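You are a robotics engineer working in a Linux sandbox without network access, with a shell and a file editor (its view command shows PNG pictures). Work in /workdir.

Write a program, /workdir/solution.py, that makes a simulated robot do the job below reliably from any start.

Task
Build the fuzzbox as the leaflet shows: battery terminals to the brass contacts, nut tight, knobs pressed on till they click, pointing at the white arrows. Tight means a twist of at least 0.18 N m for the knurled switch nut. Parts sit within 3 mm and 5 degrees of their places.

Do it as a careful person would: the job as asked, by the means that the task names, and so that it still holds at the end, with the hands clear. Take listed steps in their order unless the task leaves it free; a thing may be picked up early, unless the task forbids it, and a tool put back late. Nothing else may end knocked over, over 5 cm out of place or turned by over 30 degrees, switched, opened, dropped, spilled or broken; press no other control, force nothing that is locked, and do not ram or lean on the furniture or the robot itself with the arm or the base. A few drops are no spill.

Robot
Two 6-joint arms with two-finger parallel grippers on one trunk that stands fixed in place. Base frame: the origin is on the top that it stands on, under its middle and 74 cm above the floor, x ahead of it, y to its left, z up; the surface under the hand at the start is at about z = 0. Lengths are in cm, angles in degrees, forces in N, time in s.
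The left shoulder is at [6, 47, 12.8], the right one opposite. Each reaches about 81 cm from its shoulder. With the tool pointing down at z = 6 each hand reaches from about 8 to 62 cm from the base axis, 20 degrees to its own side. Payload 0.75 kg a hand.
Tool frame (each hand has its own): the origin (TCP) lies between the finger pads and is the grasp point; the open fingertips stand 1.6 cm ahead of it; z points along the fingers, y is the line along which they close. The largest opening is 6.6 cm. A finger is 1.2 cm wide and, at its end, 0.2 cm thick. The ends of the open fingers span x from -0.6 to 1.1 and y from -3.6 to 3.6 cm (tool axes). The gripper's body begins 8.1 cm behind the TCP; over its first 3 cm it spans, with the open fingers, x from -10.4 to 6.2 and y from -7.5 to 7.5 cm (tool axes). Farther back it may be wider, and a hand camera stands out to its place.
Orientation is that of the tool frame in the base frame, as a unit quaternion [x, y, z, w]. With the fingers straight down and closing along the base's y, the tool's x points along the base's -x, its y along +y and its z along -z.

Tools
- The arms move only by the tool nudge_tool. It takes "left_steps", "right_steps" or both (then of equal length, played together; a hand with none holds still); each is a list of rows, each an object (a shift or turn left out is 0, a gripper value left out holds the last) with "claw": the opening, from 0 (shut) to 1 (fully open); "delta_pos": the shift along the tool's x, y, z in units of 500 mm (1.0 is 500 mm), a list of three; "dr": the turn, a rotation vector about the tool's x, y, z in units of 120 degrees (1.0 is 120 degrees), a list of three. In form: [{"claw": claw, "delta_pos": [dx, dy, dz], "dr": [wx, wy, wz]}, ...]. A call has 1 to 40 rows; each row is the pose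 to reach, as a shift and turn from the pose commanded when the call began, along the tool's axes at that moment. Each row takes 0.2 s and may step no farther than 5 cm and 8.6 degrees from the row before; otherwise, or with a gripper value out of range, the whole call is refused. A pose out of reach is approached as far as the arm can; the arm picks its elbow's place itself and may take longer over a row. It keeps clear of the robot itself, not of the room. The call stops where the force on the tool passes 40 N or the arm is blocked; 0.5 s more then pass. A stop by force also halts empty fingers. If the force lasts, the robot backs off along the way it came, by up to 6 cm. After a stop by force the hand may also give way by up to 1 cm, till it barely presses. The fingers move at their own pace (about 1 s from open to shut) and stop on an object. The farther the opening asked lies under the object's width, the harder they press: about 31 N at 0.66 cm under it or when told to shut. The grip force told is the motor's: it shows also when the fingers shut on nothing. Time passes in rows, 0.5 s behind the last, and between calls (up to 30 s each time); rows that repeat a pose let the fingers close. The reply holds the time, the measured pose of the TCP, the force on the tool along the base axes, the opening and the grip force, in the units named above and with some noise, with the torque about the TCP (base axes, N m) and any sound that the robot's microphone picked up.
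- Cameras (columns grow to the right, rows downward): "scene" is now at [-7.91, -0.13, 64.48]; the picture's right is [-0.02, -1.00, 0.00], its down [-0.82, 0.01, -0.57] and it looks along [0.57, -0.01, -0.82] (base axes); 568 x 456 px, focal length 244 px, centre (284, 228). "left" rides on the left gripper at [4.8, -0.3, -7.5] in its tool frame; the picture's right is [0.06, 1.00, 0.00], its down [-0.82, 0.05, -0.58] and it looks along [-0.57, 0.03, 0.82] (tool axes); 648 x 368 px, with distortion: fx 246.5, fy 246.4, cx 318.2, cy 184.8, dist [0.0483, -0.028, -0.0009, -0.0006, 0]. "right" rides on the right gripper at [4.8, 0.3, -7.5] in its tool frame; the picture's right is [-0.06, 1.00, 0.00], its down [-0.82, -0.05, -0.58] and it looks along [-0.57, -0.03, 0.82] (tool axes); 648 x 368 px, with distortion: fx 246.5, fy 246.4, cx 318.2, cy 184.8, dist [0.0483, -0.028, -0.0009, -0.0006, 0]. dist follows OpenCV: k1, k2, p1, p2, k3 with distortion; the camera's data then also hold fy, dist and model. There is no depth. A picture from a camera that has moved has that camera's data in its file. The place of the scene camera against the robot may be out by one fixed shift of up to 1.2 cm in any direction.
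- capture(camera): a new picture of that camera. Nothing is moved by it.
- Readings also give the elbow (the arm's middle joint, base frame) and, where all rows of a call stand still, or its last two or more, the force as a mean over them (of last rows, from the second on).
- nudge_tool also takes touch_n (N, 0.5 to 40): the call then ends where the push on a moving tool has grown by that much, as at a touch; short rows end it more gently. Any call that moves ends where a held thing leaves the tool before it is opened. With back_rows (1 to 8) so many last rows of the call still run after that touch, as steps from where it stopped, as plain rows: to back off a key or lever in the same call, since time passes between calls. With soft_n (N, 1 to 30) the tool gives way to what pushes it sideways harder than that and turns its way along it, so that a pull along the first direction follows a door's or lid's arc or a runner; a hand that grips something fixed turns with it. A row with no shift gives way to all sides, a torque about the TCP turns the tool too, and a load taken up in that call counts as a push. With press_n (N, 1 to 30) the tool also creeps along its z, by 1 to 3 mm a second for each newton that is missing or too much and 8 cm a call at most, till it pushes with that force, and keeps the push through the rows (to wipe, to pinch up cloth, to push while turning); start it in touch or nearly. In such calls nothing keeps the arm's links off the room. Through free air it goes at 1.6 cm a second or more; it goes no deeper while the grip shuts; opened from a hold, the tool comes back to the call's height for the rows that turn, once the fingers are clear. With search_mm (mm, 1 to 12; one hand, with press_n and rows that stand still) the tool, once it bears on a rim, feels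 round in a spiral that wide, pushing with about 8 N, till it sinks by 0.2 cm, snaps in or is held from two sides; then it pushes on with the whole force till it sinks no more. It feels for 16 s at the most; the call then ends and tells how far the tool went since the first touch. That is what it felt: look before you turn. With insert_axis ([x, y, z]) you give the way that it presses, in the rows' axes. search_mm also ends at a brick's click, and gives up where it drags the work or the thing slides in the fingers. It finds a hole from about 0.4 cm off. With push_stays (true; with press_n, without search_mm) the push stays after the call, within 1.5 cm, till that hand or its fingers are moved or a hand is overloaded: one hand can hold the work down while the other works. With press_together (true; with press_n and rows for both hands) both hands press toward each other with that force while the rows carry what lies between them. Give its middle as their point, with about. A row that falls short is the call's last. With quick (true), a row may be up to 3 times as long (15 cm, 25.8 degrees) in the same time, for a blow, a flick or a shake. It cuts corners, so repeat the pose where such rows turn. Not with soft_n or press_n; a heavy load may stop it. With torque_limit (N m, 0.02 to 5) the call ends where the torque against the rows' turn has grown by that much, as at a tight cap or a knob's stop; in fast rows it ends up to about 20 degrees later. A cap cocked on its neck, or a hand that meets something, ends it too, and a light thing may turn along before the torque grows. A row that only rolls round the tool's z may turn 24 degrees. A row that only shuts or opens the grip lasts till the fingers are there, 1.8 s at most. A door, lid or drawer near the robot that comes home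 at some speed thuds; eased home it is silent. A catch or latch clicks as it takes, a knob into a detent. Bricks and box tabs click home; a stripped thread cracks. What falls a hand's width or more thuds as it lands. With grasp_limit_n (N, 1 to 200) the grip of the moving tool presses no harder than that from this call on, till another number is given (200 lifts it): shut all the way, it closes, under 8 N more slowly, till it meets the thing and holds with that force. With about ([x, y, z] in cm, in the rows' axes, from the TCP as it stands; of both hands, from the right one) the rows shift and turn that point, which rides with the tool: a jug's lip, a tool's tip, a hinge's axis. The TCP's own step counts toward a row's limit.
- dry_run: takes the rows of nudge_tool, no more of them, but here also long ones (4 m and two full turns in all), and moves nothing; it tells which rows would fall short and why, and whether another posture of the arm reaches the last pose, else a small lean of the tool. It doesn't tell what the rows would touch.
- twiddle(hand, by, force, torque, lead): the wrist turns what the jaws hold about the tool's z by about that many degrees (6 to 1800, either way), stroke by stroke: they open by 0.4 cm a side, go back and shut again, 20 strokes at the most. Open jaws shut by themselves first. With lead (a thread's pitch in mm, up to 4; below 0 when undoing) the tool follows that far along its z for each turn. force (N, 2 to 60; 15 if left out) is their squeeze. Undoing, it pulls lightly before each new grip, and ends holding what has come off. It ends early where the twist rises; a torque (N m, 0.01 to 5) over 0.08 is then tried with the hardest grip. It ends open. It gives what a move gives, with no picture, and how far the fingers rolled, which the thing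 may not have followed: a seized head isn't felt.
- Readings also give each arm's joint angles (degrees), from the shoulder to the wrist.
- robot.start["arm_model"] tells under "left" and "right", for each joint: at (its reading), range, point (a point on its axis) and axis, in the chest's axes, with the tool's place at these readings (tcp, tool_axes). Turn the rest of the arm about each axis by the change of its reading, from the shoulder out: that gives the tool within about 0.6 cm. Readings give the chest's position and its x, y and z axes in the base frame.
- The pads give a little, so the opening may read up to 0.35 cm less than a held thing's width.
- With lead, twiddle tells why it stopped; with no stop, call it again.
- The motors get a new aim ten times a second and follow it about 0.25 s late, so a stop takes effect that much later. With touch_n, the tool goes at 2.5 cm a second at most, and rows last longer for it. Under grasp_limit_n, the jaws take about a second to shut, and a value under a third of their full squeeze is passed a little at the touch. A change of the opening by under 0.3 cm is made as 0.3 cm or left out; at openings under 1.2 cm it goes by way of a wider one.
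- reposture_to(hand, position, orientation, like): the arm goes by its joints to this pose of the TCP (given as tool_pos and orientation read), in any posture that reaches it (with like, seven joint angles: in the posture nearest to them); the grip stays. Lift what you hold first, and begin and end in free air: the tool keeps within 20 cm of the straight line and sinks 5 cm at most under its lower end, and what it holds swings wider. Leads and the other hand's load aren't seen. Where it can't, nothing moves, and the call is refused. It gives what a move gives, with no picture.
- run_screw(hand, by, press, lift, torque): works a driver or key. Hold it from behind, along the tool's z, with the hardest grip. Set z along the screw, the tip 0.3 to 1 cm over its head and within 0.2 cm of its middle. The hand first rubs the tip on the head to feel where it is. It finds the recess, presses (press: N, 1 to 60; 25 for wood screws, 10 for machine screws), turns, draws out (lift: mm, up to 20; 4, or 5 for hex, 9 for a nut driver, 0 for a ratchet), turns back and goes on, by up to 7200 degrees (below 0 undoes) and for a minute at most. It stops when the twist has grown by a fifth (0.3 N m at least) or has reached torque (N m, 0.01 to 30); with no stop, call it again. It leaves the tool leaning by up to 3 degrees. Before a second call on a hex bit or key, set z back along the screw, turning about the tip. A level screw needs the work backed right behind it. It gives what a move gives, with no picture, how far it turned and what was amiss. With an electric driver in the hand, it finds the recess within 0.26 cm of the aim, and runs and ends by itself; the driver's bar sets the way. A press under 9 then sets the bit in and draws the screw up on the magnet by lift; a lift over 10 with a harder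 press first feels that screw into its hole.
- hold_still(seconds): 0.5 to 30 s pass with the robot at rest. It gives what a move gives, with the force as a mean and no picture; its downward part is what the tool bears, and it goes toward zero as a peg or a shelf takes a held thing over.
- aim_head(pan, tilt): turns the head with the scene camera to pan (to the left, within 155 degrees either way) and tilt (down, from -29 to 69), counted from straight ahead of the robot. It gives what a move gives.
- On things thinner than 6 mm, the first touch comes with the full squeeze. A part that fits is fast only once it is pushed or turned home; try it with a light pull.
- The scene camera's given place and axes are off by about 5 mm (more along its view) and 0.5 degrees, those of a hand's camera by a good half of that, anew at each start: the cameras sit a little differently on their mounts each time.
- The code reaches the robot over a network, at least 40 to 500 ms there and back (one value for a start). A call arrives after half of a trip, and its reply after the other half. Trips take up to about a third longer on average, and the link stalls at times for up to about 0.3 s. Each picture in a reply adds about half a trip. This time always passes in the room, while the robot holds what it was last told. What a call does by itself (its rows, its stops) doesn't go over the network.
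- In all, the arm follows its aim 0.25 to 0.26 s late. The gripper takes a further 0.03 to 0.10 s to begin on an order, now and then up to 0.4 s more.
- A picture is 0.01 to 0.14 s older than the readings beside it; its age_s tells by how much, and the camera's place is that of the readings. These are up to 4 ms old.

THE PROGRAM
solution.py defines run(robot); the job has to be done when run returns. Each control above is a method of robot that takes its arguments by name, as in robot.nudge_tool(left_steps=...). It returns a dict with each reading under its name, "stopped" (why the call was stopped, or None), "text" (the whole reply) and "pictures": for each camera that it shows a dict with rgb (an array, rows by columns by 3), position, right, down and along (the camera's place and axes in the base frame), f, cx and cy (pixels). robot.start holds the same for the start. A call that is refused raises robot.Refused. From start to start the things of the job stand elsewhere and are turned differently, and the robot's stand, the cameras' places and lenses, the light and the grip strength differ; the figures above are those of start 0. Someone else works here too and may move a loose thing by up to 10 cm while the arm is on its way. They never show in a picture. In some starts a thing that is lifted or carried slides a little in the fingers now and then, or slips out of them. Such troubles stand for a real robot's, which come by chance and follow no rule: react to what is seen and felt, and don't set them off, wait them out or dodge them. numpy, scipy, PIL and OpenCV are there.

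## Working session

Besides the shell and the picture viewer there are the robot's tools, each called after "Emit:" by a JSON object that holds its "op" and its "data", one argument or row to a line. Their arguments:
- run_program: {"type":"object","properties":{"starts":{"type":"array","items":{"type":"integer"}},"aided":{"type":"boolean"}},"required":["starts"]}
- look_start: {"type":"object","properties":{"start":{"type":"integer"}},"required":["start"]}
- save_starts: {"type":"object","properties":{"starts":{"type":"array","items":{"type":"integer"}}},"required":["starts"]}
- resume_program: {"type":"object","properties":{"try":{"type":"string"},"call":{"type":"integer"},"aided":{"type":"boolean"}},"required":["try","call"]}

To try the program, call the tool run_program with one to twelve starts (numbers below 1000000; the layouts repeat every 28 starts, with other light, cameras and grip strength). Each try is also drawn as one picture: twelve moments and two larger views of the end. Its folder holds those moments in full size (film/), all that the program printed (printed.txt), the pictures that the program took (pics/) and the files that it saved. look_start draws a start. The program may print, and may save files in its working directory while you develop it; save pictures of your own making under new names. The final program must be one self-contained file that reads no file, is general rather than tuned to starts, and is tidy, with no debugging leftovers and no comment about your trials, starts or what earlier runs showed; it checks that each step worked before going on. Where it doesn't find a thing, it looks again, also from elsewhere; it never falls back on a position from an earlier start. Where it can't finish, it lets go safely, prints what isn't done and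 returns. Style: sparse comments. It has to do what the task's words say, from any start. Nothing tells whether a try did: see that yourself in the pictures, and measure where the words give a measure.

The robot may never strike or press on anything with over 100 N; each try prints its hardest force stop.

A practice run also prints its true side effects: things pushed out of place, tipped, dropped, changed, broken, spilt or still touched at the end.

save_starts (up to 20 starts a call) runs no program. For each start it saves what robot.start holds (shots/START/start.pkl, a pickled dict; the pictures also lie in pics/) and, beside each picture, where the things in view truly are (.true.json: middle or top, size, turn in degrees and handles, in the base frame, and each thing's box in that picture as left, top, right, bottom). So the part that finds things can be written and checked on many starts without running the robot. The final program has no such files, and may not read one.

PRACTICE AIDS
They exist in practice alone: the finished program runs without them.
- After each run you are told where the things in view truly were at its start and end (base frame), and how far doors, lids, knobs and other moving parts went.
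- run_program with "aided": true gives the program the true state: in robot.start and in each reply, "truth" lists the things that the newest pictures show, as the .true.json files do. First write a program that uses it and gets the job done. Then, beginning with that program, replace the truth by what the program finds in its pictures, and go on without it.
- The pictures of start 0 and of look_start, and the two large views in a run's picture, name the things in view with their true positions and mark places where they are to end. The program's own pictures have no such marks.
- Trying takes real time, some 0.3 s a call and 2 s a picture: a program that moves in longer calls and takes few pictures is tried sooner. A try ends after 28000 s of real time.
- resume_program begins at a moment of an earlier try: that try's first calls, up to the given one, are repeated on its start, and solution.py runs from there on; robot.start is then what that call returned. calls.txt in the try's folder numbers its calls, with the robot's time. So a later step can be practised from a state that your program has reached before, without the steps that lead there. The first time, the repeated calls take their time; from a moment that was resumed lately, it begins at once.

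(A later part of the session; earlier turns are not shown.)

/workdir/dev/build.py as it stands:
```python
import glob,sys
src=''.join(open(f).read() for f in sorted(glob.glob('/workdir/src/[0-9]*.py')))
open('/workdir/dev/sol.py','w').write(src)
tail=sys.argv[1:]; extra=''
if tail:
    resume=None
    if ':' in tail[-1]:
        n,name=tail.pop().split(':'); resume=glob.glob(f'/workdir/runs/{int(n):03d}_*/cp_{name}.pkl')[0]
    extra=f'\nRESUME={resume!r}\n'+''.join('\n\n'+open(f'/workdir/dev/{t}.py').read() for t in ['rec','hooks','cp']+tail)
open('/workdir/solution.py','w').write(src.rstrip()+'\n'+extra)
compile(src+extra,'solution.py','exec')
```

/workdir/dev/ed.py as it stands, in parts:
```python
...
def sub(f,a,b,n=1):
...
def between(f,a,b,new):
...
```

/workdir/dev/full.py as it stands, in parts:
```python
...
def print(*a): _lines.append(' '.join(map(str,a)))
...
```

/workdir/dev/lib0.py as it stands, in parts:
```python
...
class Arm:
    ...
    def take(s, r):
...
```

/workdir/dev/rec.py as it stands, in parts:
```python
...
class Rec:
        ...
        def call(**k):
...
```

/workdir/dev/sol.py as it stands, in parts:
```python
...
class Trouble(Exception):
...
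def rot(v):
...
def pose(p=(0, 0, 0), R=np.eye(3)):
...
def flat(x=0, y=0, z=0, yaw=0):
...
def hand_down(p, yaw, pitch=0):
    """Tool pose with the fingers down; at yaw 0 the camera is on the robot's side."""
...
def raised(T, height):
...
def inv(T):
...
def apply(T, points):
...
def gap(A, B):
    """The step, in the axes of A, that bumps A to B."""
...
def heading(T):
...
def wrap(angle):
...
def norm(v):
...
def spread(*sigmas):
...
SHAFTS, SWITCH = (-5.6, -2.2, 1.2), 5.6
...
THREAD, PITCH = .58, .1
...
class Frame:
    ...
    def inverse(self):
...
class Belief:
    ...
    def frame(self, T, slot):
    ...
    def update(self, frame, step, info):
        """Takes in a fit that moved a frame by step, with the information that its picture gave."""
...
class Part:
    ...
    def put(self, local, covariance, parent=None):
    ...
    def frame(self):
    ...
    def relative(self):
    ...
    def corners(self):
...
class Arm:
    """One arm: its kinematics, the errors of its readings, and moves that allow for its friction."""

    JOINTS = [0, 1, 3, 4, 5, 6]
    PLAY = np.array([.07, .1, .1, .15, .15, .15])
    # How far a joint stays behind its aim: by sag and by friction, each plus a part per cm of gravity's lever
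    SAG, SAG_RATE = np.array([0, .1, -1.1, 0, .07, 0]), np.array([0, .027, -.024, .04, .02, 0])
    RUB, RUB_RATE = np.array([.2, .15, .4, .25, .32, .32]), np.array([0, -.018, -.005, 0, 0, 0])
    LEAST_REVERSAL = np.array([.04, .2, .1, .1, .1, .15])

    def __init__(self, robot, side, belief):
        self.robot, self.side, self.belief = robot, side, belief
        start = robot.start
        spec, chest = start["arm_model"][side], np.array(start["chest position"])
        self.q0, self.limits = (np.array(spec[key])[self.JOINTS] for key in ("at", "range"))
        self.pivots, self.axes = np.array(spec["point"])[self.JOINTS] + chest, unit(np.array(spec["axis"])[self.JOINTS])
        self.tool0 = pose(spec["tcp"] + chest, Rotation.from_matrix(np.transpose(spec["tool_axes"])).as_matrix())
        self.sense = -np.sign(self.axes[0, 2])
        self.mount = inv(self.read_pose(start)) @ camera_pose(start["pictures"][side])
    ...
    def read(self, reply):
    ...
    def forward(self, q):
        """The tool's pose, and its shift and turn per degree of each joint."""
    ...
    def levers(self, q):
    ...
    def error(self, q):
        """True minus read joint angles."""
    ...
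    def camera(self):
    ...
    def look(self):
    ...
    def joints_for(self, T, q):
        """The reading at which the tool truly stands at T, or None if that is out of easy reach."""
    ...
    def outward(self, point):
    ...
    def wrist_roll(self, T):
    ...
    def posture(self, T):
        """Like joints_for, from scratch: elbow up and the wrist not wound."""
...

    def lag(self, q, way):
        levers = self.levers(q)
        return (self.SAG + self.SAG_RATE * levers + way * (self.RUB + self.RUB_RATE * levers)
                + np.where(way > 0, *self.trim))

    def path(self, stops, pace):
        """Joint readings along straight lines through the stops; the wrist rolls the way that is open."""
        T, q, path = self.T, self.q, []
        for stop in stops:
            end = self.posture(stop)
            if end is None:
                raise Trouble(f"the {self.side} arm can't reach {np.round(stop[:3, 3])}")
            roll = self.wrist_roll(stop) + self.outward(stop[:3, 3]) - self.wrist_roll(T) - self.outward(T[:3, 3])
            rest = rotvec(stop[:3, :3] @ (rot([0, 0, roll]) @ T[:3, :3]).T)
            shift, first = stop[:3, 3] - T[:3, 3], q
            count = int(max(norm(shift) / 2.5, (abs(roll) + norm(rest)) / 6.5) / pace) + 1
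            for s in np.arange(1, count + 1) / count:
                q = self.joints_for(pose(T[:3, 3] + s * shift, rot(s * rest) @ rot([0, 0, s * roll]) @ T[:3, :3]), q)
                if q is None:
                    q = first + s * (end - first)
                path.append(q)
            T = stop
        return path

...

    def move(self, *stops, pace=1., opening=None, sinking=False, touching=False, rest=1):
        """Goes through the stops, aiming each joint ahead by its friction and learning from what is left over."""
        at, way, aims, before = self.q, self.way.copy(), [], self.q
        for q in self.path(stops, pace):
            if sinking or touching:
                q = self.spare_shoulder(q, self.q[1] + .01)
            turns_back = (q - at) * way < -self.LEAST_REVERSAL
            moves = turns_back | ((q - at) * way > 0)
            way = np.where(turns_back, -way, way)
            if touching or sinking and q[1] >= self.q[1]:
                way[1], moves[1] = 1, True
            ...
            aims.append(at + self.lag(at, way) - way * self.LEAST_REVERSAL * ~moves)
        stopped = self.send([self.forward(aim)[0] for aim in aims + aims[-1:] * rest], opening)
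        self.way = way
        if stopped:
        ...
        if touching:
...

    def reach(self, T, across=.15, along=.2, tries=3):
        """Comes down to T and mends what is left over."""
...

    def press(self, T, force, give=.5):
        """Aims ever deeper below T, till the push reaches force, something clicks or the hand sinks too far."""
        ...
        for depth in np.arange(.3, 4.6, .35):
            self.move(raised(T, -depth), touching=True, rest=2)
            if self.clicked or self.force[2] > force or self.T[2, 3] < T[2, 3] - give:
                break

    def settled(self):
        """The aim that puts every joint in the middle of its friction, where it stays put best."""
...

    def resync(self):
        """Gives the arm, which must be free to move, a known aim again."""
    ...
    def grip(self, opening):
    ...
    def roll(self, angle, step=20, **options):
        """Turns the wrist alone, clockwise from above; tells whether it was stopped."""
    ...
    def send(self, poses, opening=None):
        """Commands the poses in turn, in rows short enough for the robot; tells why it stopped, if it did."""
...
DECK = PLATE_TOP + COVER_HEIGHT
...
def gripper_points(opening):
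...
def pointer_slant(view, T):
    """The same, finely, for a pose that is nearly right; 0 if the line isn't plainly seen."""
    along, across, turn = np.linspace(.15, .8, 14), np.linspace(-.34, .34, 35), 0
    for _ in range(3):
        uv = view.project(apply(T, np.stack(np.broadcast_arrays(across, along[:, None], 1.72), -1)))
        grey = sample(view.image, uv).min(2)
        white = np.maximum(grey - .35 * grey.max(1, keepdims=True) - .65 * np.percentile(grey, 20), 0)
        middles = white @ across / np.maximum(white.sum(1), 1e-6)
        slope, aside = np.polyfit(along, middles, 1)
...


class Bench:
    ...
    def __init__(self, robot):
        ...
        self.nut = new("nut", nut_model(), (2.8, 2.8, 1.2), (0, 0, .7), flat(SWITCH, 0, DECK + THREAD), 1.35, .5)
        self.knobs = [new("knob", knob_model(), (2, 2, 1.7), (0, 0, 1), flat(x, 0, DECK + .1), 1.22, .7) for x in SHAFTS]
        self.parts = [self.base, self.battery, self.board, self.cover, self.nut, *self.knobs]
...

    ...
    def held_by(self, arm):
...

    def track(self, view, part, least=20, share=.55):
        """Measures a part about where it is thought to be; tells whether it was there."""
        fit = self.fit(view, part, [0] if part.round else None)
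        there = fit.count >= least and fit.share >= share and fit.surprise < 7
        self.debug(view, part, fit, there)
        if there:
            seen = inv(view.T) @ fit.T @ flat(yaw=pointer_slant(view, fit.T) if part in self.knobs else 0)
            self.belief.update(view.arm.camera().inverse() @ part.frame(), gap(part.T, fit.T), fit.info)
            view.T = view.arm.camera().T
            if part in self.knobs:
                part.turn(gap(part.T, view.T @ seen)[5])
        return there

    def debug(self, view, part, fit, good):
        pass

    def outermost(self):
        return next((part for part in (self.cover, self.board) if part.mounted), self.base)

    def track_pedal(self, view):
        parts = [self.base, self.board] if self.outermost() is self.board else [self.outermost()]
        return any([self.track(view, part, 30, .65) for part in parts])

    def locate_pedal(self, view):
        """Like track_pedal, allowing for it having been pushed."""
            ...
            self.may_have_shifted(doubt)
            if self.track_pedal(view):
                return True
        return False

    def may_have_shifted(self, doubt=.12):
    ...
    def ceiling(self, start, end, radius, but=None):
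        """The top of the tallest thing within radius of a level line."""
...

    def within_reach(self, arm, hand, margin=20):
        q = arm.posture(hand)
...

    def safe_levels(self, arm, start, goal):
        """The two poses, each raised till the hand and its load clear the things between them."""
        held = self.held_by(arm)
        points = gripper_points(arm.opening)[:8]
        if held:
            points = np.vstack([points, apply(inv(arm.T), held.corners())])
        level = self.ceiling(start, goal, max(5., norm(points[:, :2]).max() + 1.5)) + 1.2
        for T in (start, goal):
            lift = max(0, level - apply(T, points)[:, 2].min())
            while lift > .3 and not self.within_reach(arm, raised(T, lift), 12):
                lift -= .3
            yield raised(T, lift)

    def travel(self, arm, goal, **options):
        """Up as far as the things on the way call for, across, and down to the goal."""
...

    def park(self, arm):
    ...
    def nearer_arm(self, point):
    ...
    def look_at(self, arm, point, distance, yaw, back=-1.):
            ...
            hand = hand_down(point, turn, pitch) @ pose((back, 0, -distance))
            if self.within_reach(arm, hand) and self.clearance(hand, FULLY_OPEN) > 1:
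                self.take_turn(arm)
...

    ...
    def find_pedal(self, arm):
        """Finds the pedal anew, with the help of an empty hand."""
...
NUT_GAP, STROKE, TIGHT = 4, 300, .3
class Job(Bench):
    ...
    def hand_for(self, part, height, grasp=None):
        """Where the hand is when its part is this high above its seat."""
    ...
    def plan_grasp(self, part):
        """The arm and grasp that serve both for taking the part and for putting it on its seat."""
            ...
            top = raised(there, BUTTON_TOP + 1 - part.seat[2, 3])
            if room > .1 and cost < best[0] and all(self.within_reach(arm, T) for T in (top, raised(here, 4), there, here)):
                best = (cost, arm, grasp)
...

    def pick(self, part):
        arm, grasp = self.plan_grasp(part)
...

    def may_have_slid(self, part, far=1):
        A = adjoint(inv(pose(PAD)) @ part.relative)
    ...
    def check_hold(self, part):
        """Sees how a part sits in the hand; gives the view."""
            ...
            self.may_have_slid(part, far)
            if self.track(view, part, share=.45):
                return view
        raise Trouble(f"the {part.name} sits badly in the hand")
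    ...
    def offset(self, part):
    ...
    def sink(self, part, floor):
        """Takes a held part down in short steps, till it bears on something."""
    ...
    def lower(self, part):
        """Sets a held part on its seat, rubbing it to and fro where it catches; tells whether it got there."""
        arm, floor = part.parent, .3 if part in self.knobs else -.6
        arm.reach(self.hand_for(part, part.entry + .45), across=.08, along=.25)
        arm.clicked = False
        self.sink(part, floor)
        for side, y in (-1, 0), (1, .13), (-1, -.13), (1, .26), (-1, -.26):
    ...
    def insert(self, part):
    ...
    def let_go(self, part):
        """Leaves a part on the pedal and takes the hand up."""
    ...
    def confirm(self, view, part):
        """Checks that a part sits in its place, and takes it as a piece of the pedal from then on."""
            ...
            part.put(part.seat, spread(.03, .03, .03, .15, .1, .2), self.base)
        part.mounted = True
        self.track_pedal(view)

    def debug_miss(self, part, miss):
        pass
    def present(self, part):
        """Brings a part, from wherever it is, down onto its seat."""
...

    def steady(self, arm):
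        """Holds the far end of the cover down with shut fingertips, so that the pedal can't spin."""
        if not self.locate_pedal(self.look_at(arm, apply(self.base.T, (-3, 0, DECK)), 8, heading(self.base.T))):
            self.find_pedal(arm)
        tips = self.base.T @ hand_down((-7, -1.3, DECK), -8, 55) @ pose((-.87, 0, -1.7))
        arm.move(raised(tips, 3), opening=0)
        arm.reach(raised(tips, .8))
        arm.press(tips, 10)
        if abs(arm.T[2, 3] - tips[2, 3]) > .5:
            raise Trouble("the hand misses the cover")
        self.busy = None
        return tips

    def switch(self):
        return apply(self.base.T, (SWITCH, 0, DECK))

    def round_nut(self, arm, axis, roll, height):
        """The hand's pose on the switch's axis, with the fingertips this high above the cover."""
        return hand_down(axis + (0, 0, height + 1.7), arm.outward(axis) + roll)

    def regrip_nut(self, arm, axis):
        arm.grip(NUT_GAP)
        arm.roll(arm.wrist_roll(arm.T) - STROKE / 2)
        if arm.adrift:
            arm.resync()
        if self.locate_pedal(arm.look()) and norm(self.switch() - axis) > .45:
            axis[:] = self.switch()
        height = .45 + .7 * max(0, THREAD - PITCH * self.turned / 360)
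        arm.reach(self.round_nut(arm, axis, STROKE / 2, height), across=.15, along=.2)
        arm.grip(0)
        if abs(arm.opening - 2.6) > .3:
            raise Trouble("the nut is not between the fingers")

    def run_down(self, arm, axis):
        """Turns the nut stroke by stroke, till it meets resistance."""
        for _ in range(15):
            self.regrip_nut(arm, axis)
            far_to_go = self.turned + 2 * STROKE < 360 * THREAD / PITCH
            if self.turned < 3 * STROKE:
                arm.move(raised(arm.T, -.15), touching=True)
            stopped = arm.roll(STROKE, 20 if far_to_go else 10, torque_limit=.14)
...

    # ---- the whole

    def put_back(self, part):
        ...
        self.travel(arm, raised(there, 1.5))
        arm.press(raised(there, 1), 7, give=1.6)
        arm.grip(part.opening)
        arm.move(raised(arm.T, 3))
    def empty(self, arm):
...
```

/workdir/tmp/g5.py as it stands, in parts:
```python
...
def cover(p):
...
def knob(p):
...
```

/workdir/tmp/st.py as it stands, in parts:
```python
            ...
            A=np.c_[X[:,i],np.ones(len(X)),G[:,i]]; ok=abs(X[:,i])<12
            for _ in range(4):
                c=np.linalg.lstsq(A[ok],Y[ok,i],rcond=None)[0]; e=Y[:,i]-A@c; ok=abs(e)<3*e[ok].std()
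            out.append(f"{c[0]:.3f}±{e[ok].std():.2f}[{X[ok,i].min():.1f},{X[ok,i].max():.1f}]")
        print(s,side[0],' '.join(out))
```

View /workdir/tmp/a.png

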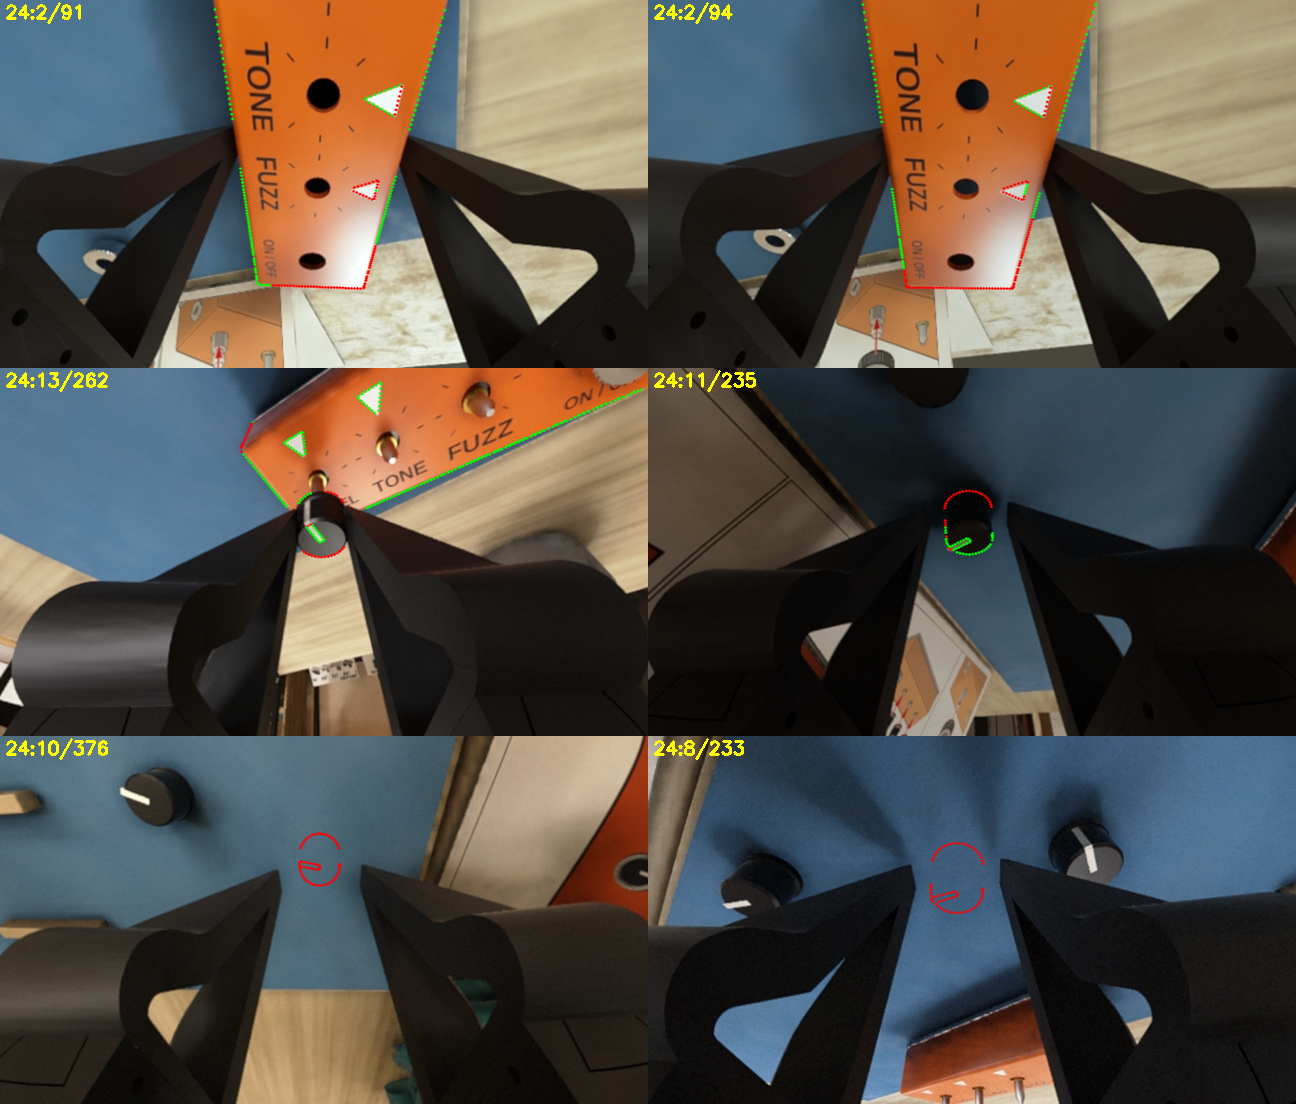

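```bash
cd /workdir && cp -r src tmp/src_run24 && cat dev/ed.py
cat > tmp/e1.py <<'E'
import sys; sys.path.insert(0,'/workdir/dev')
from ed import *
# ---- arm
sub(A,'''    LEAST_REVERSAL = np.array([.04, .2, .1, .1, .1, .15])
''','''    LEAST_REVERSAL = np.array([.04, .2, .1, .1, .1, .15])
    SOFTNESS = np.array([1, 1, .45, 2, 2, 2])
''')
sub(A,'''    def lag(self, q, way):''','''    def reaches(self, T, bend=20):
        """Whether the tool can stand at T with the elbow still bent by so much."""
        q = self.posture(T)
        return q is not None and (q + self.error(q))[2] > bend

    def leaned(self, T, bend=20):
        """T, with the fingers leaned from or toward the shoulder as far as the reach calls for."""
        sideways = rot([0, 0, self.outward(T[:3, 3])])[:, 1]
        for lean in sorted(range(-40, 41, 4), key=abs):
            hand = pose(T[:3, 3], rot(lean * sideways) @ T[:3, :3])
            if self.reaches(hand, bend):
                return hand
        raise Trouble(f"the {self.side} arm can't reach {np.round(T[:3, 3])}")

    def lag(self, q, way):''')
sub(A,'''            end = self.posture(stop)
            if end is None:
                raise Trouble(f"the {self.side} arm can't reach {np.round(stop[:3, 3])}")
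''','''            stop = self.leaned(stop, 10)
''')
sub(A,'''            shift, first = stop[:3, 3] - T[:3, 3], q
''','''            shift, first, end = stop[:3, 3] - T[:3, 3], q, self.posture(stop)
''')
sub(A,'''                q = self.joints_for(pose(T[:3, 3] + s * shift, rot(s * rest) @ rot([0, 0, s * roll]) @ T[:3, :3]), q)
                if q is None:
                    q = first + s * (end - first)
                path.append(q)
''','''                ahead = self.joints_for(pose(T[:3, 3] + s * shift, rot(s * rest) @ rot([0, 0, s * roll]) @ T[:3, :3]), q)
                if ahead is None:
                    ahead = first + s * (end - first)
                path += list(np.linspace(q, ahead, int(abs(ahead - q)[:3].max() / (8 * pace)) + 2)[1:])
                q = ahead
''')
sub(A,'''touching=False, rest=1):
        """Goes through the stops, aiming each joint ahead by its friction and learning from what is left over."""''',
'''touching=False, pushes=(0,)):
        """Goes through the stops, aiming each joint ahead by its friction and learning from what is left over.

        It ends with a row for each push: degrees by which the shoulder bears down, the other joints keeping the force upright.
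        """''')
sub(A,'''        stopped = self.send([self.forward(aim)[0] for aim in aims + aims[-1:] * rest], opening)
''','''        levers = self.levers(at)
        pressing = [aims[-1] + push * self.SOFTNESS * levers / levers[1] for push in pushes]
        stopped = self.send([self.forward(aim)[0] for aim in aims + pressing], opening)
''')
between(A,'    def press(self, T, force','    def settled(','''    def pulse(self, T, push):
        """Presses at T and eases off within one call, as a click is only heard during a call."""
        self.move(T, touching=True, pushes=push * np.array([.4, .7, 1, 1, 1, 1, .5, 0]))

''')
# ---- bench
between(J,'    def within_reach(','    def travel(','''    def safe_levels(self, arm, start, goal):
        """The two poses, each raised till the hand and its load clear the things between them."""
        held = self.held_by(arm)
        points = gripper_points(arm.opening)[:8]
        if held:
            points = np.vstack([points, apply(inv(arm.T), held.corners())])
        level = self.ceiling(start, goal, max(5., norm(points[:, :2]).max() + 1.5)) + 1.2
        for T in (start, goal):
            for _ in range(2):
                lift = level - apply(T, points)[:, 2].min()
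                T = arm.leaned(raised(T, lift)) if lift > .1 else T
            yield T

''')
s=open(J).read().replace('self.within_reach(arm, hand)','arm.reaches(hand)'); open(J,'w').write(s)
s=open(S).read().replace('self.within_reach(arm, T)','arm.reaches(T)'); open(S,'w').write(s)
between(J,'    def track(self, view','    def debug(','''    def track(self, view, part, least=20, share=.55):
        """Measures a part about where it is thought to be; tells whether it was there."""
        fit = self.fit(view, part, [0] if part.round else None)
        there = fit.count >= least and fit.share >= share and fit.surprise < 7
        self.debug(view, part, fit, there)
        if there:
            seen = inv(view.T) @ (self.pointing(view, fit.T) if part in self.knobs else fit.T)
            self.belief.update(view.arm.camera().inverse() @ part.frame(), gap(part.T, fit.T), fit.info)
            view.T = view.arm.camera().T
            if part in self.knobs:
                part.turn(wrap(heading(view.T @ seen) - heading(part.T)))
        return there

    def pointing(self, view, T):
        """A knob's pose, turned to its white line; on a shaft, its top is parallel to the cover."""
        top = inv(self.base.T) @ T @ flat(z=1.7)
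        if norm(top[:3, 3] - np.array([(x, 0, DECK + 2) for x in SHAFTS])).min() < 1:
            T = self.base.T @ flat(*top[:3, 3], heading(top)) @ flat(z=-1.7)
        return T @ flat(yaw=pointer_slant(view, T))

''')
sub(J,'''    def track_pedal(self, view):
        parts = [self.base, self.board] if self.outermost() is self.board else [self.outermost()]
        return any([self.track(view, part, 30, .65) for part in parts])
''','''    def track_pedal(self, view, least=30):
        parts = [self.base, self.board] if self.outermost() is self.board else [self.outermost()]
        return any([self.track(view, part, 50 if part is self.cover else least, .65) for part in parts])
''')
sub(J,'''            if self.track_pedal(view):
                return True''','''            if self.track_pedal(view, 50):
                return True''')
sub(J,'DECK + .1), 1.22, .7)','DECK + .1), 1.22, .95)')
# ---- steps
between(S,'    def pick(self, part):','    def may_have_slid','''    def take(self, part):
        """Closes a hand on a part where it lies."""
        arm, grasp = self.plan_grasp(part)
        if arm is None:
            raise Trouble(f"no way to take the {part.name}")
        self.travel(arm, raised(part.T @ grasp, min(3.5, part.size[2] - part.grip[2] + 1.8)), opening=part.opening)
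        self.expect(arm.look(), part, .5)
        arm.reach(raised(part.T @ grasp, 1.1), across=.2, along=.4, tries=2)
        arm.reach(part.T @ grasp)
        self.expect(arm.look(), part, .4)
        held = inv(arm.T) @ part.T
        if part.parent is None:
            part.origin = part.T
        arm.grip(0)
        if abs(arm.opening - part.size[1]) > .5:
            arm.grip(part.opening)
            raise Trouble(f"the {part.name} is not in the hand")
        held[1, 3] -= apply(held, part.grip)[1]
        part.put(held, np.zeros((6, 6)), arm)
        self.may_have_slid(part)
        arm.clicked = False
        return arm

    def expect(self, view, part, share):
        if not self.track(view, part, share=share):
            part.parent = part.local = None
            raise Trouble(f"the {part.name} is not where it was")

    def pick(self, part):
        lift = 2 + (part.entry if part.parent is self.base else 0)
        arm = self.take(part)
        arm.move(raised(arm.T, lift))
        self.check_hold(part)
        if part is self.nut:
            part.seat = part.seat @ flat(yaw=-arm.wrist_roll(self.hand_for(part, 0)))

''')
sub(S,'if self.track(view, part, share=.45):\n                return view','if self.track(view, part, 16, .36):\n                return view')
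sub(S,'touching=True, rest=2)\n            if arm.force[2] > 8','touching=True, pushes=(0, 0))\n            if arm.force[2] > 8')
sub(S,'arm, floor = part.parent, .3 if part in self.knobs else -.6','arm, floor = part.parent, .55 if part in self.knobs else -.6')
sub(S,'''        arm.clicked = False
        self.sink(part, floor)''','''        self.sink(part, floor)''')
sub(S,'''        for _ in range(3):
            self.track_pedal(self.check_hold(part))
            if self.lower(part):''','''        for _ in range(3):
            view = self.check_hold(part)
            if not self.track_pedal(view) and self.cover.mounted and not self.locate_pedal(view):
                raise Trouble("the pedal is not in sight")
            if self.lower(part):''')
between(S,'    def steady(self, arm):','    # ---- the whole','''    def steady(self, arm):
        """Sets shut fingertips on the far end of the cover, so that the pedal can't spin."""
        if not self.locate_pedal(self.look_at(arm, apply(self.base.T, (-3, 0, DECK)), 8, heading(self.base.T))):
            self.find_pedal(arm)
        tips = self.base.T @ hand_down((-7, -1.3, DECK), -8, 55) @ pose((-.87, 0, -1.7))
        arm.move(raised(tips, 3), opening=0)
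        arm.reach(raised(tips, .8))
        self.hold_down(arm, tips)
        if abs(arm.T[2, 3] - tips[2, 3]) > .5:
            raise Trouble("the hand misses the cover")
        self.busy = None

    def hold_down(self, arm, tips):
        arm.move(raised(tips, -.2), touching=True, pushes=(0, .5, 1, 1.5))

    def switch(self):
        return apply(self.base.T, (SWITCH, 0, DECK))

    def round_nut(self, arm, roll, height, inset=0.):
        """The hand's pose round the switch, with the fingertips this high above the cover."""
        return hand_down(self.switch() + (0, 0, height + 1.7), arm.outward(self.switch()) + roll) @ pose((-inset, 0, 0))

    def regrip_nut(self, arm, inset):
        """Winds the wrist back and grips the nut, this far from the wrist's axis toward the middle of the pads."""
        arm.grip(NUT_GAP)
        arm.roll(arm.wrist_roll(arm.T) - STROKE / 2)
        if arm.adrift:
            arm.resync()
        if not self.locate_pedal(arm.look()):
            raise Trouble("the pedal is not in sight")
        height = .45 + .7 * max(0, THREAD - PITCH * self.turned / 360)
        arm.reach(self.round_nut(arm, STROKE / 2, height, inset), across=.13, along=.2)
        arm.grip(0)
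        self.check_nut(arm)

    def check_nut(self, arm):
        if abs(arm.opening - 2.6) > .22:
            raise Trouble("the nut is not between the fingers")

    def run_down(self, arm):
        """Turns the nut stroke by stroke, till it meets resistance."""
        for _ in range(15):
            self.regrip_nut(arm, .1)
            far_to_go = self.turned + 2 * STROKE < 360 * THREAD / PITCH
            if self.turned < 3 * STROKE:
                arm.move(raised(arm.T, -.15), touching=True)
            stopped = arm.roll(STROKE, 20 if far_to_go else 10, torque_limit=.14)
            self.check_nut(arm)
            self.turned += STROKE / 2 - arm.wrist_roll(arm.T)
            if stopped:
                return
        raise Trouble("the nut doesn't take the thread")

    def snug_up(self, arm):
        """Turns the nut by a few degrees at a time; tells whether it got tight."""
        self.regrip_nut(arm, .25)
        twists = [0]
        while min(twists[-2:]) < TIGHT and arm.wrist_roll(arm.T) > STROKE / 2 - 70:
            arm.roll(8 if twists[-1] < .12 else 4 if twists[-1] < TIGHT else 2)
            self.check_nut(arm)
            twists.append(arm.twist)
        print("turned", self.turned, "twists", twists)
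        return min(twists[-2:]) >= TIGHT

    def tighten(self):
        arm = self.nearer_arm(self.switch())
        self.steady(arm.twin)
        self.travel(arm, self.round_nut(arm, 0, 2.6), opening=NUT_GAP)
        self.may_have_shifted()
        if not self.locate_pedal(arm.look()):
            raise Trouble("the pedal is not in sight")
        arm.reach(self.round_nut(arm, 0, 1))
        for _ in range(4):
            self.run_down(arm)
            self.hold_down(arm.twin, arm.twin.T)
            if self.snug_up(arm):
                break
        else:
            raise Trouble("the nut doesn't get tight")
        self.empty(arm)
        self.empty(arm.twin)
        self.park(arm.twin)
        self.nut.put(flat(SWITCH, 0, DECK), spread(.03, .03, .3, .3, .3, 1), self.base)
        view = self.look_at(arm, self.switch(), 8, 0)
        if self.locate_pedal(view) and self.track(view, self.nut) and self.nut.relative[2, 3] > DECK + .65:
            raise Trouble("the nut binds before it is down")
        print("nut height", self.nut.relative[2, 3] - DECK)

    # ---- the knobs

    def press_in_grip(self, knob):
        """Pushes a knob down its shaft ever harder, keeping it pointed at its arrow, till it clicks or slides in the grip."""
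        arm, push = knob.parent, 0
        start, shaft, height, held = arm.T, pose(knob.T[:3, 3]), self.offset(knob)[2], knob.relative[2, 3]
        for _ in range(14):
            if arm.clicked or push > 3 or knob.relative[2, 3] < held - .2:
                return
            askew = self.offset(knob)[5]
            turn = wrap(heading(arm.T) - heading(start)) - askew * (abs(askew) > .6)
            hand = shaft @ flat(yaw=turn) @ inv(shaft) @ start
            if abs(askew) < 1.3:
                push += .6
                arm.pulse(raised(hand, -height), push)
            else:
                arm.move(raised(hand, -height * (push > 0)), touching=True)
            if not arm.clicked:
                self.track_pedal(self.check_hold(knob))

    def press_with_tips(self, arm, knob):
        tips = pose(apply(self.base.T @ knob.seat, (0, 0, knob.size[2])), arm.T[:3, :3]) @ pose((-.37, 0, -1.7))
        arm.move(raised(tips, 1.5), opening=0)
        arm.reach(raised(tips, .7))
        for push in np.arange(1.4, 4.5, .6):
            arm.pulse(tips, push)
            if arm.clicked:
                break
        missed = arm.T[2, 3] < tips[2, 3] - .5
        arm.move(raised(tips, 3), opening=knob.opening)
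        if missed:
            raise Trouble("the fingertips miss the knob")
        return arm.look()

    def press_on(self, knob):
        if knob.mounted:
            return
        if knob.parent is self.base and norm(self.offset(knob)[:3]) < .6:
            self.take(knob)
        else:
            self.present(knob)
        arm = knob.parent
        self.press_in_grip(knob)
        view = self.let_go(knob)
        if not arm.clicked:
            self.confirm(view, knob)
            if abs(self.offset(knob)[5]) > 3:
                raise Trouble("the knob points past its arrow")
            view = self.press_with_tips(arm, knob)
        knob.mounted = True
        self.track_pedal(view)
        self.track(view, knob)
        self.debug_miss(knob, self.offset(knob))

''')
sub(S,'''        part.mounted = True
        self.track_pedal(view)

    def debug_miss''','''        part.mounted = part not in self.knobs
        self.track_pedal(view)

    def debug_miss''')
sub(S,'''        arm.press(raised(there, 1), 7, give=1.6)
''','''        arm.move(raised(there, .6), sinking=True)
        arm.move(there, touching=True)
''')
sub(S,'''        for _ in range(4):
            try:
                return step(*parts)''','''        for _ in range(6):
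            try:
                return step(*parts)''')
E
python3 tmp/e1.py && python3 dev/build.py full && grep -n "within_reach\|rest=" src/*.py
```

```text
A,J,S,B,V,P,M='src/5_arm.py','src/6_job.py','src/7_steps.py','src/4_belief.py','src/3_vision.py','src/3b_plan.py','src/2_models.py'
def sub(f,a,b,n=1):
    s=open(f).read(); assert s.count(a)>=1,(f,a); assert n==0 or s.count(a)==n,(f,a,s.count(a)); open(f,'w').write(s.replace(a,b))
def between(f,a,b,new):
    s=open(f).read(); i=s.index(a); j=s.index(b,i+1) if b else len(s); open(f,'w').write(s[:i]+new+s[j:])
```

```bash
cd /workdir; wc -l src/*.py solution.py; cat src/5_arm.py
```

```text
    99 src/1_geom.py
   201 src/2_models.py
   190 src/3_vision.py
    66 src/3b_plan.py
   106 src/4_belief.py
   251 src/5_arm.py
   284 src/6_job.py
   427 src/7_steps.py
  1712 solution.py
  3336 total
# ---------------------------------------------------------------- arms

class Arm:
    """One arm: its kinematics, the errors of its readings, and moves that allow for its friction."""

    JOINTS = [0, 1, 3, 4, 5, 6]
    PLAY = np.array([.07, .1, .1, .15, .15, .15])
    # How far a joint stays behind its aim: by sag and by friction, each plus a part per cm of gravity's lever
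    SAG, SAG_RATE = np.array([0, .1, -1.1, 0, .07, 0]), np.array([0, .027, -.024, .04, .02, 0])
    RUB, RUB_RATE = np.array([.2, .15, .4, .25, .32, .32]), np.array([0, -.018, -.005, 0, 0, 0])
    LEAST_REVERSAL = np.array([.04, .2, .1, .1, .1, .15])
    SOFTNESS = np.array([1, 1, .45, 2, 2, 2])

    def __init__(self, robot, side, belief):
        self.robot, self.side, self.belief = robot, side, belief
        start = robot.start
        spec, chest = start["arm_model"][side], np.array(start["chest position"])
        self.q0, self.limits = (np.array(spec[key])[self.JOINTS] for key in ("at", "range"))
        self.pivots, self.axes = np.array(spec["point"])[self.JOINTS] + chest, unit(np.array(spec["axis"])[self.JOINTS])
        self.tool0 = pose(spec["tcp"] + chest, Rotation.from_matrix(np.transpose(spec["tool_axes"])).as_matrix())
        self.sense = -np.sign(self.axes[0, 2])
        self.mount = inv(self.read_pose(start)) @ camera_pose(start["pictures"][side])
        self.offsets = belief.add(spread(1.5, 2, 2, 2, 2, 2))
        self.flex = belief.add(spread(0, .015, .015, .02, .02, 0))
        self.play = belief.add(spread(*self.PLAY))
        into_camera = adjoint(self.mount)
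        self.mount_error = belief.add(into_camera @ spread(.22, .22, .27, .3, .3, .3) @ into_camera.T)
        self.q, self.way, self.trim = self.q0, np.ones(6), np.zeros((2, 6))
        self.sent, self.adrift, self.clicked, self.twin = self.read_pose(start), True, False, None
        self.read(start)

    def read_pose(self, reply):
        return pose(reply[self.side + "_tool_pos"], Rotation.from_quat(reply[self.side + "_orientation"]).as_matrix())

    def read(self, reply):
        self.opening, self.force = reply[self.side + "_gripper_width"], np.array(reply[self.side + "_ft_force"])
        self.twist = reply[self.side + "_wrist_torque"][2]
        self.listen(reply)
        self.stands_at(self.solve(self.read_pose(reply), np.array(reply[self.side + "_joint angles"])[self.JOINTS]))

    def listen(self, reply):
        self.clicked |= any(sound in str(reply.get("heard")) for sound in ("snap", "click"))

    def stands_at(self, q):
        travel = abs(q - self.q)
        self.belief.fade(self.play, np.exp(-travel / 25 - travel.max() / 100 - .3 * np.tanh(travel)), self.PLAY)
        self.q = q

    def forward(self, q):
        """The tool's pose, and its shift and turn per degree of each joint."""
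        T, axes, pivots = np.eye(4), [], []
        for axis, pivot, R in zip(self.axes, self.pivots, rot(self.axes * (q - self.q0)[:, None])):
            axes.append(T[:3, :3] @ axis)
            pivots.append(apply(T, pivot))
            T = T @ pose(pivot - R @ pivot, R)
        T = T @ self.tool0
        return T, np.vstack([np.cross(axes, T[:3, 3] - pivots).T * RAD, np.transpose(axes)])

    def solve(self, T, q):
        for _ in range(25):
            now, J = self.forward(q)
            miss = np.r_[T[:3, 3] - now[:3, 3], rotvec(T[:3, :3] @ now[:3, :3].T)]
            step = np.linalg.solve(J.T @ J + 1e-5 * np.eye(6), J.T @ miss)
            q = q + step / max(1, abs(step).max() / 20)
            if abs(step).max() < 1e-3:
                break
        return q

    def levers(self, q):
        return self.forward(q)[1][2] / RAD

    def error(self, q):
        """True minus read joint angles."""
        x = self.belief.x
        return x[self.offsets] + x[self.play] + x[self.flex] * (self.levers(q) + [0, 45, 30, 0, 0, 0])

    def frame(self):
        T, J = self.forward(self.q + self.error(self.q))
        J = np.vstack([T[:3, :3].T @ J[:3], T[:3, :3].T @ J[3:]])
        slope = np.zeros((6, Belief.SIZE))
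        slope[:, self.offsets] = slope[:, self.play] = J
        slope[:, self.flex] = J * (self.levers(self.q) + [0, 45, 30, 0, 0, 0])
        return Frame(T, slope)

    @property
    def T(self):
        return self.frame().T

    def camera(self):
        return self.frame() @ self.belief.frame(self.mount, self.mount_error)

    def look(self):
        reply = self.robot.capture(camera=self.side)
        self.listen(reply)
        view = View(reply["pictures"][self.side])
        self.stands_at(self.solve(view.T @ inv(self.mount), self.q))
        view.T, view.arm = self.camera().T, self
        view.hide_fingers(self.T, self.opening)
        return view

    def joints_for(self, T, q):
        """The reading at which the tool truly stands at T, or None if that is out of easy reach."""
        true = self.solve(T, q + self.error(q))
        q = true - self.error(true - self.error(q))
        easy = (q > self.limits[:, 0] + 4).all() and (q < self.limits[:, 1] - 4).all() and q[2] > 8 and q[4] > 8
        return q if easy and norm(self.forward(true)[0][:3, 3] - T[:3, 3]) < .01 else None

    def outward(self, point):
        away = point[:2] - self.pivots[0, :2]
        return np.arctan2(away[1], away[0]) / RAD

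    def wrist_roll(self, T):
        return wrap(heading(T) - 180 - self.outward(T[:3, 3]))

    def posture(self, T):
        """Like joints_for, from scratch: elbow up and the wrist not wound."""
        guess = [-self.sense * self.outward(T[:3, 3]), 10, 90, 0, 80, self.sense * self.wrist_roll(T)]
        return self.joints_for(T, np.array(guess))

    def reaches(self, T, bend=20):
        """Whether the tool can stand at T with the elbow still bent by so much."""
        q = self.posture(T)
        return q is not None and (q + self.error(q))[2] > bend

    def leaned(self, T, bend=20):
        """T, with the fingers leaned from or toward the shoulder as far as the reach calls for."""
        sideways = rot([0, 0, self.outward(T[:3, 3])])[:, 1]
        for lean in sorted(range(-40, 41, 4), key=abs):
            hand = pose(T[:3, 3], rot(lean * sideways) @ T[:3, :3])
            if self.reaches(hand, bend):
                return hand
        raise Trouble(f"the {self.side} arm can't reach {np.round(T[:3, 3])}")

    def lag(self, q, way):
        levers = self.levers(q)
        return (self.SAG + self.SAG_RATE * levers + way * (self.RUB + self.RUB_RATE * levers)
                + np.where(way > 0, *self.trim))

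    def path(self, stops, pace):
        """Joint readings along straight lines through the stops; the wrist rolls the way that is open."""
        T, q, path = self.T, self.q, []
        for stop in stops:
            stop = self.leaned(stop, 10)
            roll = self.wrist_roll(stop) + self.outward(stop[:3, 3]) - self.wrist_roll(T) - self.outward(T[:3, 3])
            rest = rotvec(stop[:3, :3] @ (rot([0, 0, roll]) @ T[:3, :3]).T)
            shift, first, end = stop[:3, 3] - T[:3, 3], q, self.posture(stop)
            count = int(max(norm(shift) / 2.5, (abs(roll) + norm(rest)) / 6.5) / pace) + 1
            for s in np.arange(1, count + 1) / count:
                ahead = self.joints_for(pose(T[:3, 3] + s * shift, rot(s * rest) @ rot([0, 0, s * roll]) @ T[:3, :3]), q)
                if ahead is None:
                    ahead = first + s * (end - first)
                path += list(np.linspace(q, ahead, int(abs(ahead - q)[:3].max() / (8 * pace)) + 2)[1:])
                q = ahead
            T = stop
        return path

    def spare_shoulder(self, q, least):
        """Keeps the shoulder from rising, as its friction is the worst; a slight lean of the hand makes up for it."""
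        J, others = self.forward(q)[1] * np.array([30, 30, 30, 1, 1, 1])[:, None], [0, 2, 3, 4, 5]
        more = np.clip(least - q[1], 0, 1.2)
        return q + more * np.insert(np.linalg.lstsq(J[:, others], -J[:, 1], rcond=None)[0], 1, 1)

    def move(self, *stops, pace=1., opening=None, sinking=False, touching=False, pushes=(0,)):
        """Goes through the stops, aiming each joint ahead by its friction and learning from what is left over.

        It ends with a row for each push: degrees by which the shoulder bears down, the other joints keeping the force upright.
        """
        at, way, aims, before = self.q, self.way.copy(), [], self.q
        for q in self.path(stops, pace):
            if sinking or touching:
                q = self.spare_shoulder(q, self.q[1] + .01)
            turns_back = (q - at) * way < -self.LEAST_REVERSAL
            moves = turns_back | ((q - at) * way > 0)
            way = np.where(turns_back, -way, way)
            if touching or sinking and q[1] >= self.q[1]:
                way[1], moves[1] = 1, True
            at = np.where(moves, q, at)
            aims.append(at + self.lag(at, way) - way * self.LEAST_REVERSAL * ~moves)
        levers = self.levers(at)
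        pressing = [aims[-1] + push * self.SOFTNESS * levers / levers[1] for push in pushes]
        stopped = self.send([self.forward(aim)[0] for aim in aims + pressing], opening)
        self.way = way
        if stopped:
            raise Trouble(stopped)
        if touching:
            return
        miss = aims[-1] - self.q - self.lag(self.q, way)
        if self.adrift or abs(miss).max() > 4:
            return self.resync()
        telling = ((self.q - before) * way > .08) | (miss * way > 0)
        self.trim += telling * np.clip(miss, -.6, .6) * np.where([way > 0, way < 0], .35, .2)

    def reach(self, T, across=.15, along=.2, tries=3):
        """Comes down to T and mends what is left over."""
        for _ in range(tries):
            miss = T[:3, 3] - self.T[:3, 3]
            if norm(miss[:2]) < across and abs(miss[2]) < along and norm(gap(T, self.T)[3:]) < 1.5:
                break
            if miss[2] > along or norm(gap(T, self.T)[3:5]) > 1.2:
                self.move(raised(T, .6))
            self.move(T, sinking=True)

    def pulse(self, T, push):
        """Presses at T and eases off within one call, as a click is only heard during a call."""
        self.move(T, touching=True, pushes=push * np.array([.4, .7, 1, 1, 1, 1, .5, 0]))

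    def settled(self):
        """The aim that puts every joint in the middle of its friction, where it stays put best."""
        return self.forward(self.q + (self.lag(self.q, 1) + self.lag(self.q, -1)) / 2)[0]

    def resync(self):
        """Gives the arm, which must be free to move, a known aim again."""
        self.sent, self.adrift = self.settled(), False
        self.read(self.robot.reposture_to(hand=self.side, position=list(self.sent[:3, 3]),
                                          orientation=list(Rotation.from_matrix(self.sent[:3, :3]).as_quat()),
                                          like=list(np.insert(self.q, 2, 0))))

    def grip(self, opening):
        self.send([self.settled()] * (3 if opening else 6), opening)

    def roll(self, angle, step=20, **options):
        """Turns the wrist alone, clockwise from above; tells whether it was stopped."""
        turns = np.linspace(0, angle, int(np.ceil(abs(angle) / step)) + 1)[1:]
        self.way[5] = -self.sense * np.sign(angle)
        return self.command([np.r_[np.zeros(5), turn] for turn in turns], **options)

    def send(self, poses, opening=None):
        """Commands the poses in turn, in rows short enough for the robot; tells why it stopped, if it did."""
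        rows, last = [], self.sent
        for T in poses:
            step = gap(last, T)
            count = int(max(norm(step[:3]) / 4.8, norm(step[3:]) / 8.3)) + 1
            rows += [bump(last, step * (i + 1) / count) for i in range(count)]
            last = T
        for batch in np.array_split(rows, (len(rows) + 19) // 20):
            stopped = self.command([gap(self.sent, T) for T in batch], opening)
            if stopped:
                return stopped

    def command(self, steps, opening=None, **options):
        rows = [{"delta_pos": list(step[:3] / 50), "dr": list(step[3:] / 120)} for step in steps]
        if opening is not None:
            rows[0]["claw"] = float(np.clip(opening / FULLY_OPEN, 0, 1))
        reply = self.robot.nudge_tool(**{self.side + "_steps": rows}, **options)
        self.read(reply)
        self.sent = bump(self.sent, steps[-1])
        if reply["stopped"]:
            self.twin.read(reply)
            for arm in (self, self.twin):
                arm.sent, arm.adrift = arm.read_pose(reply), True
        return reply["stopped"]
```

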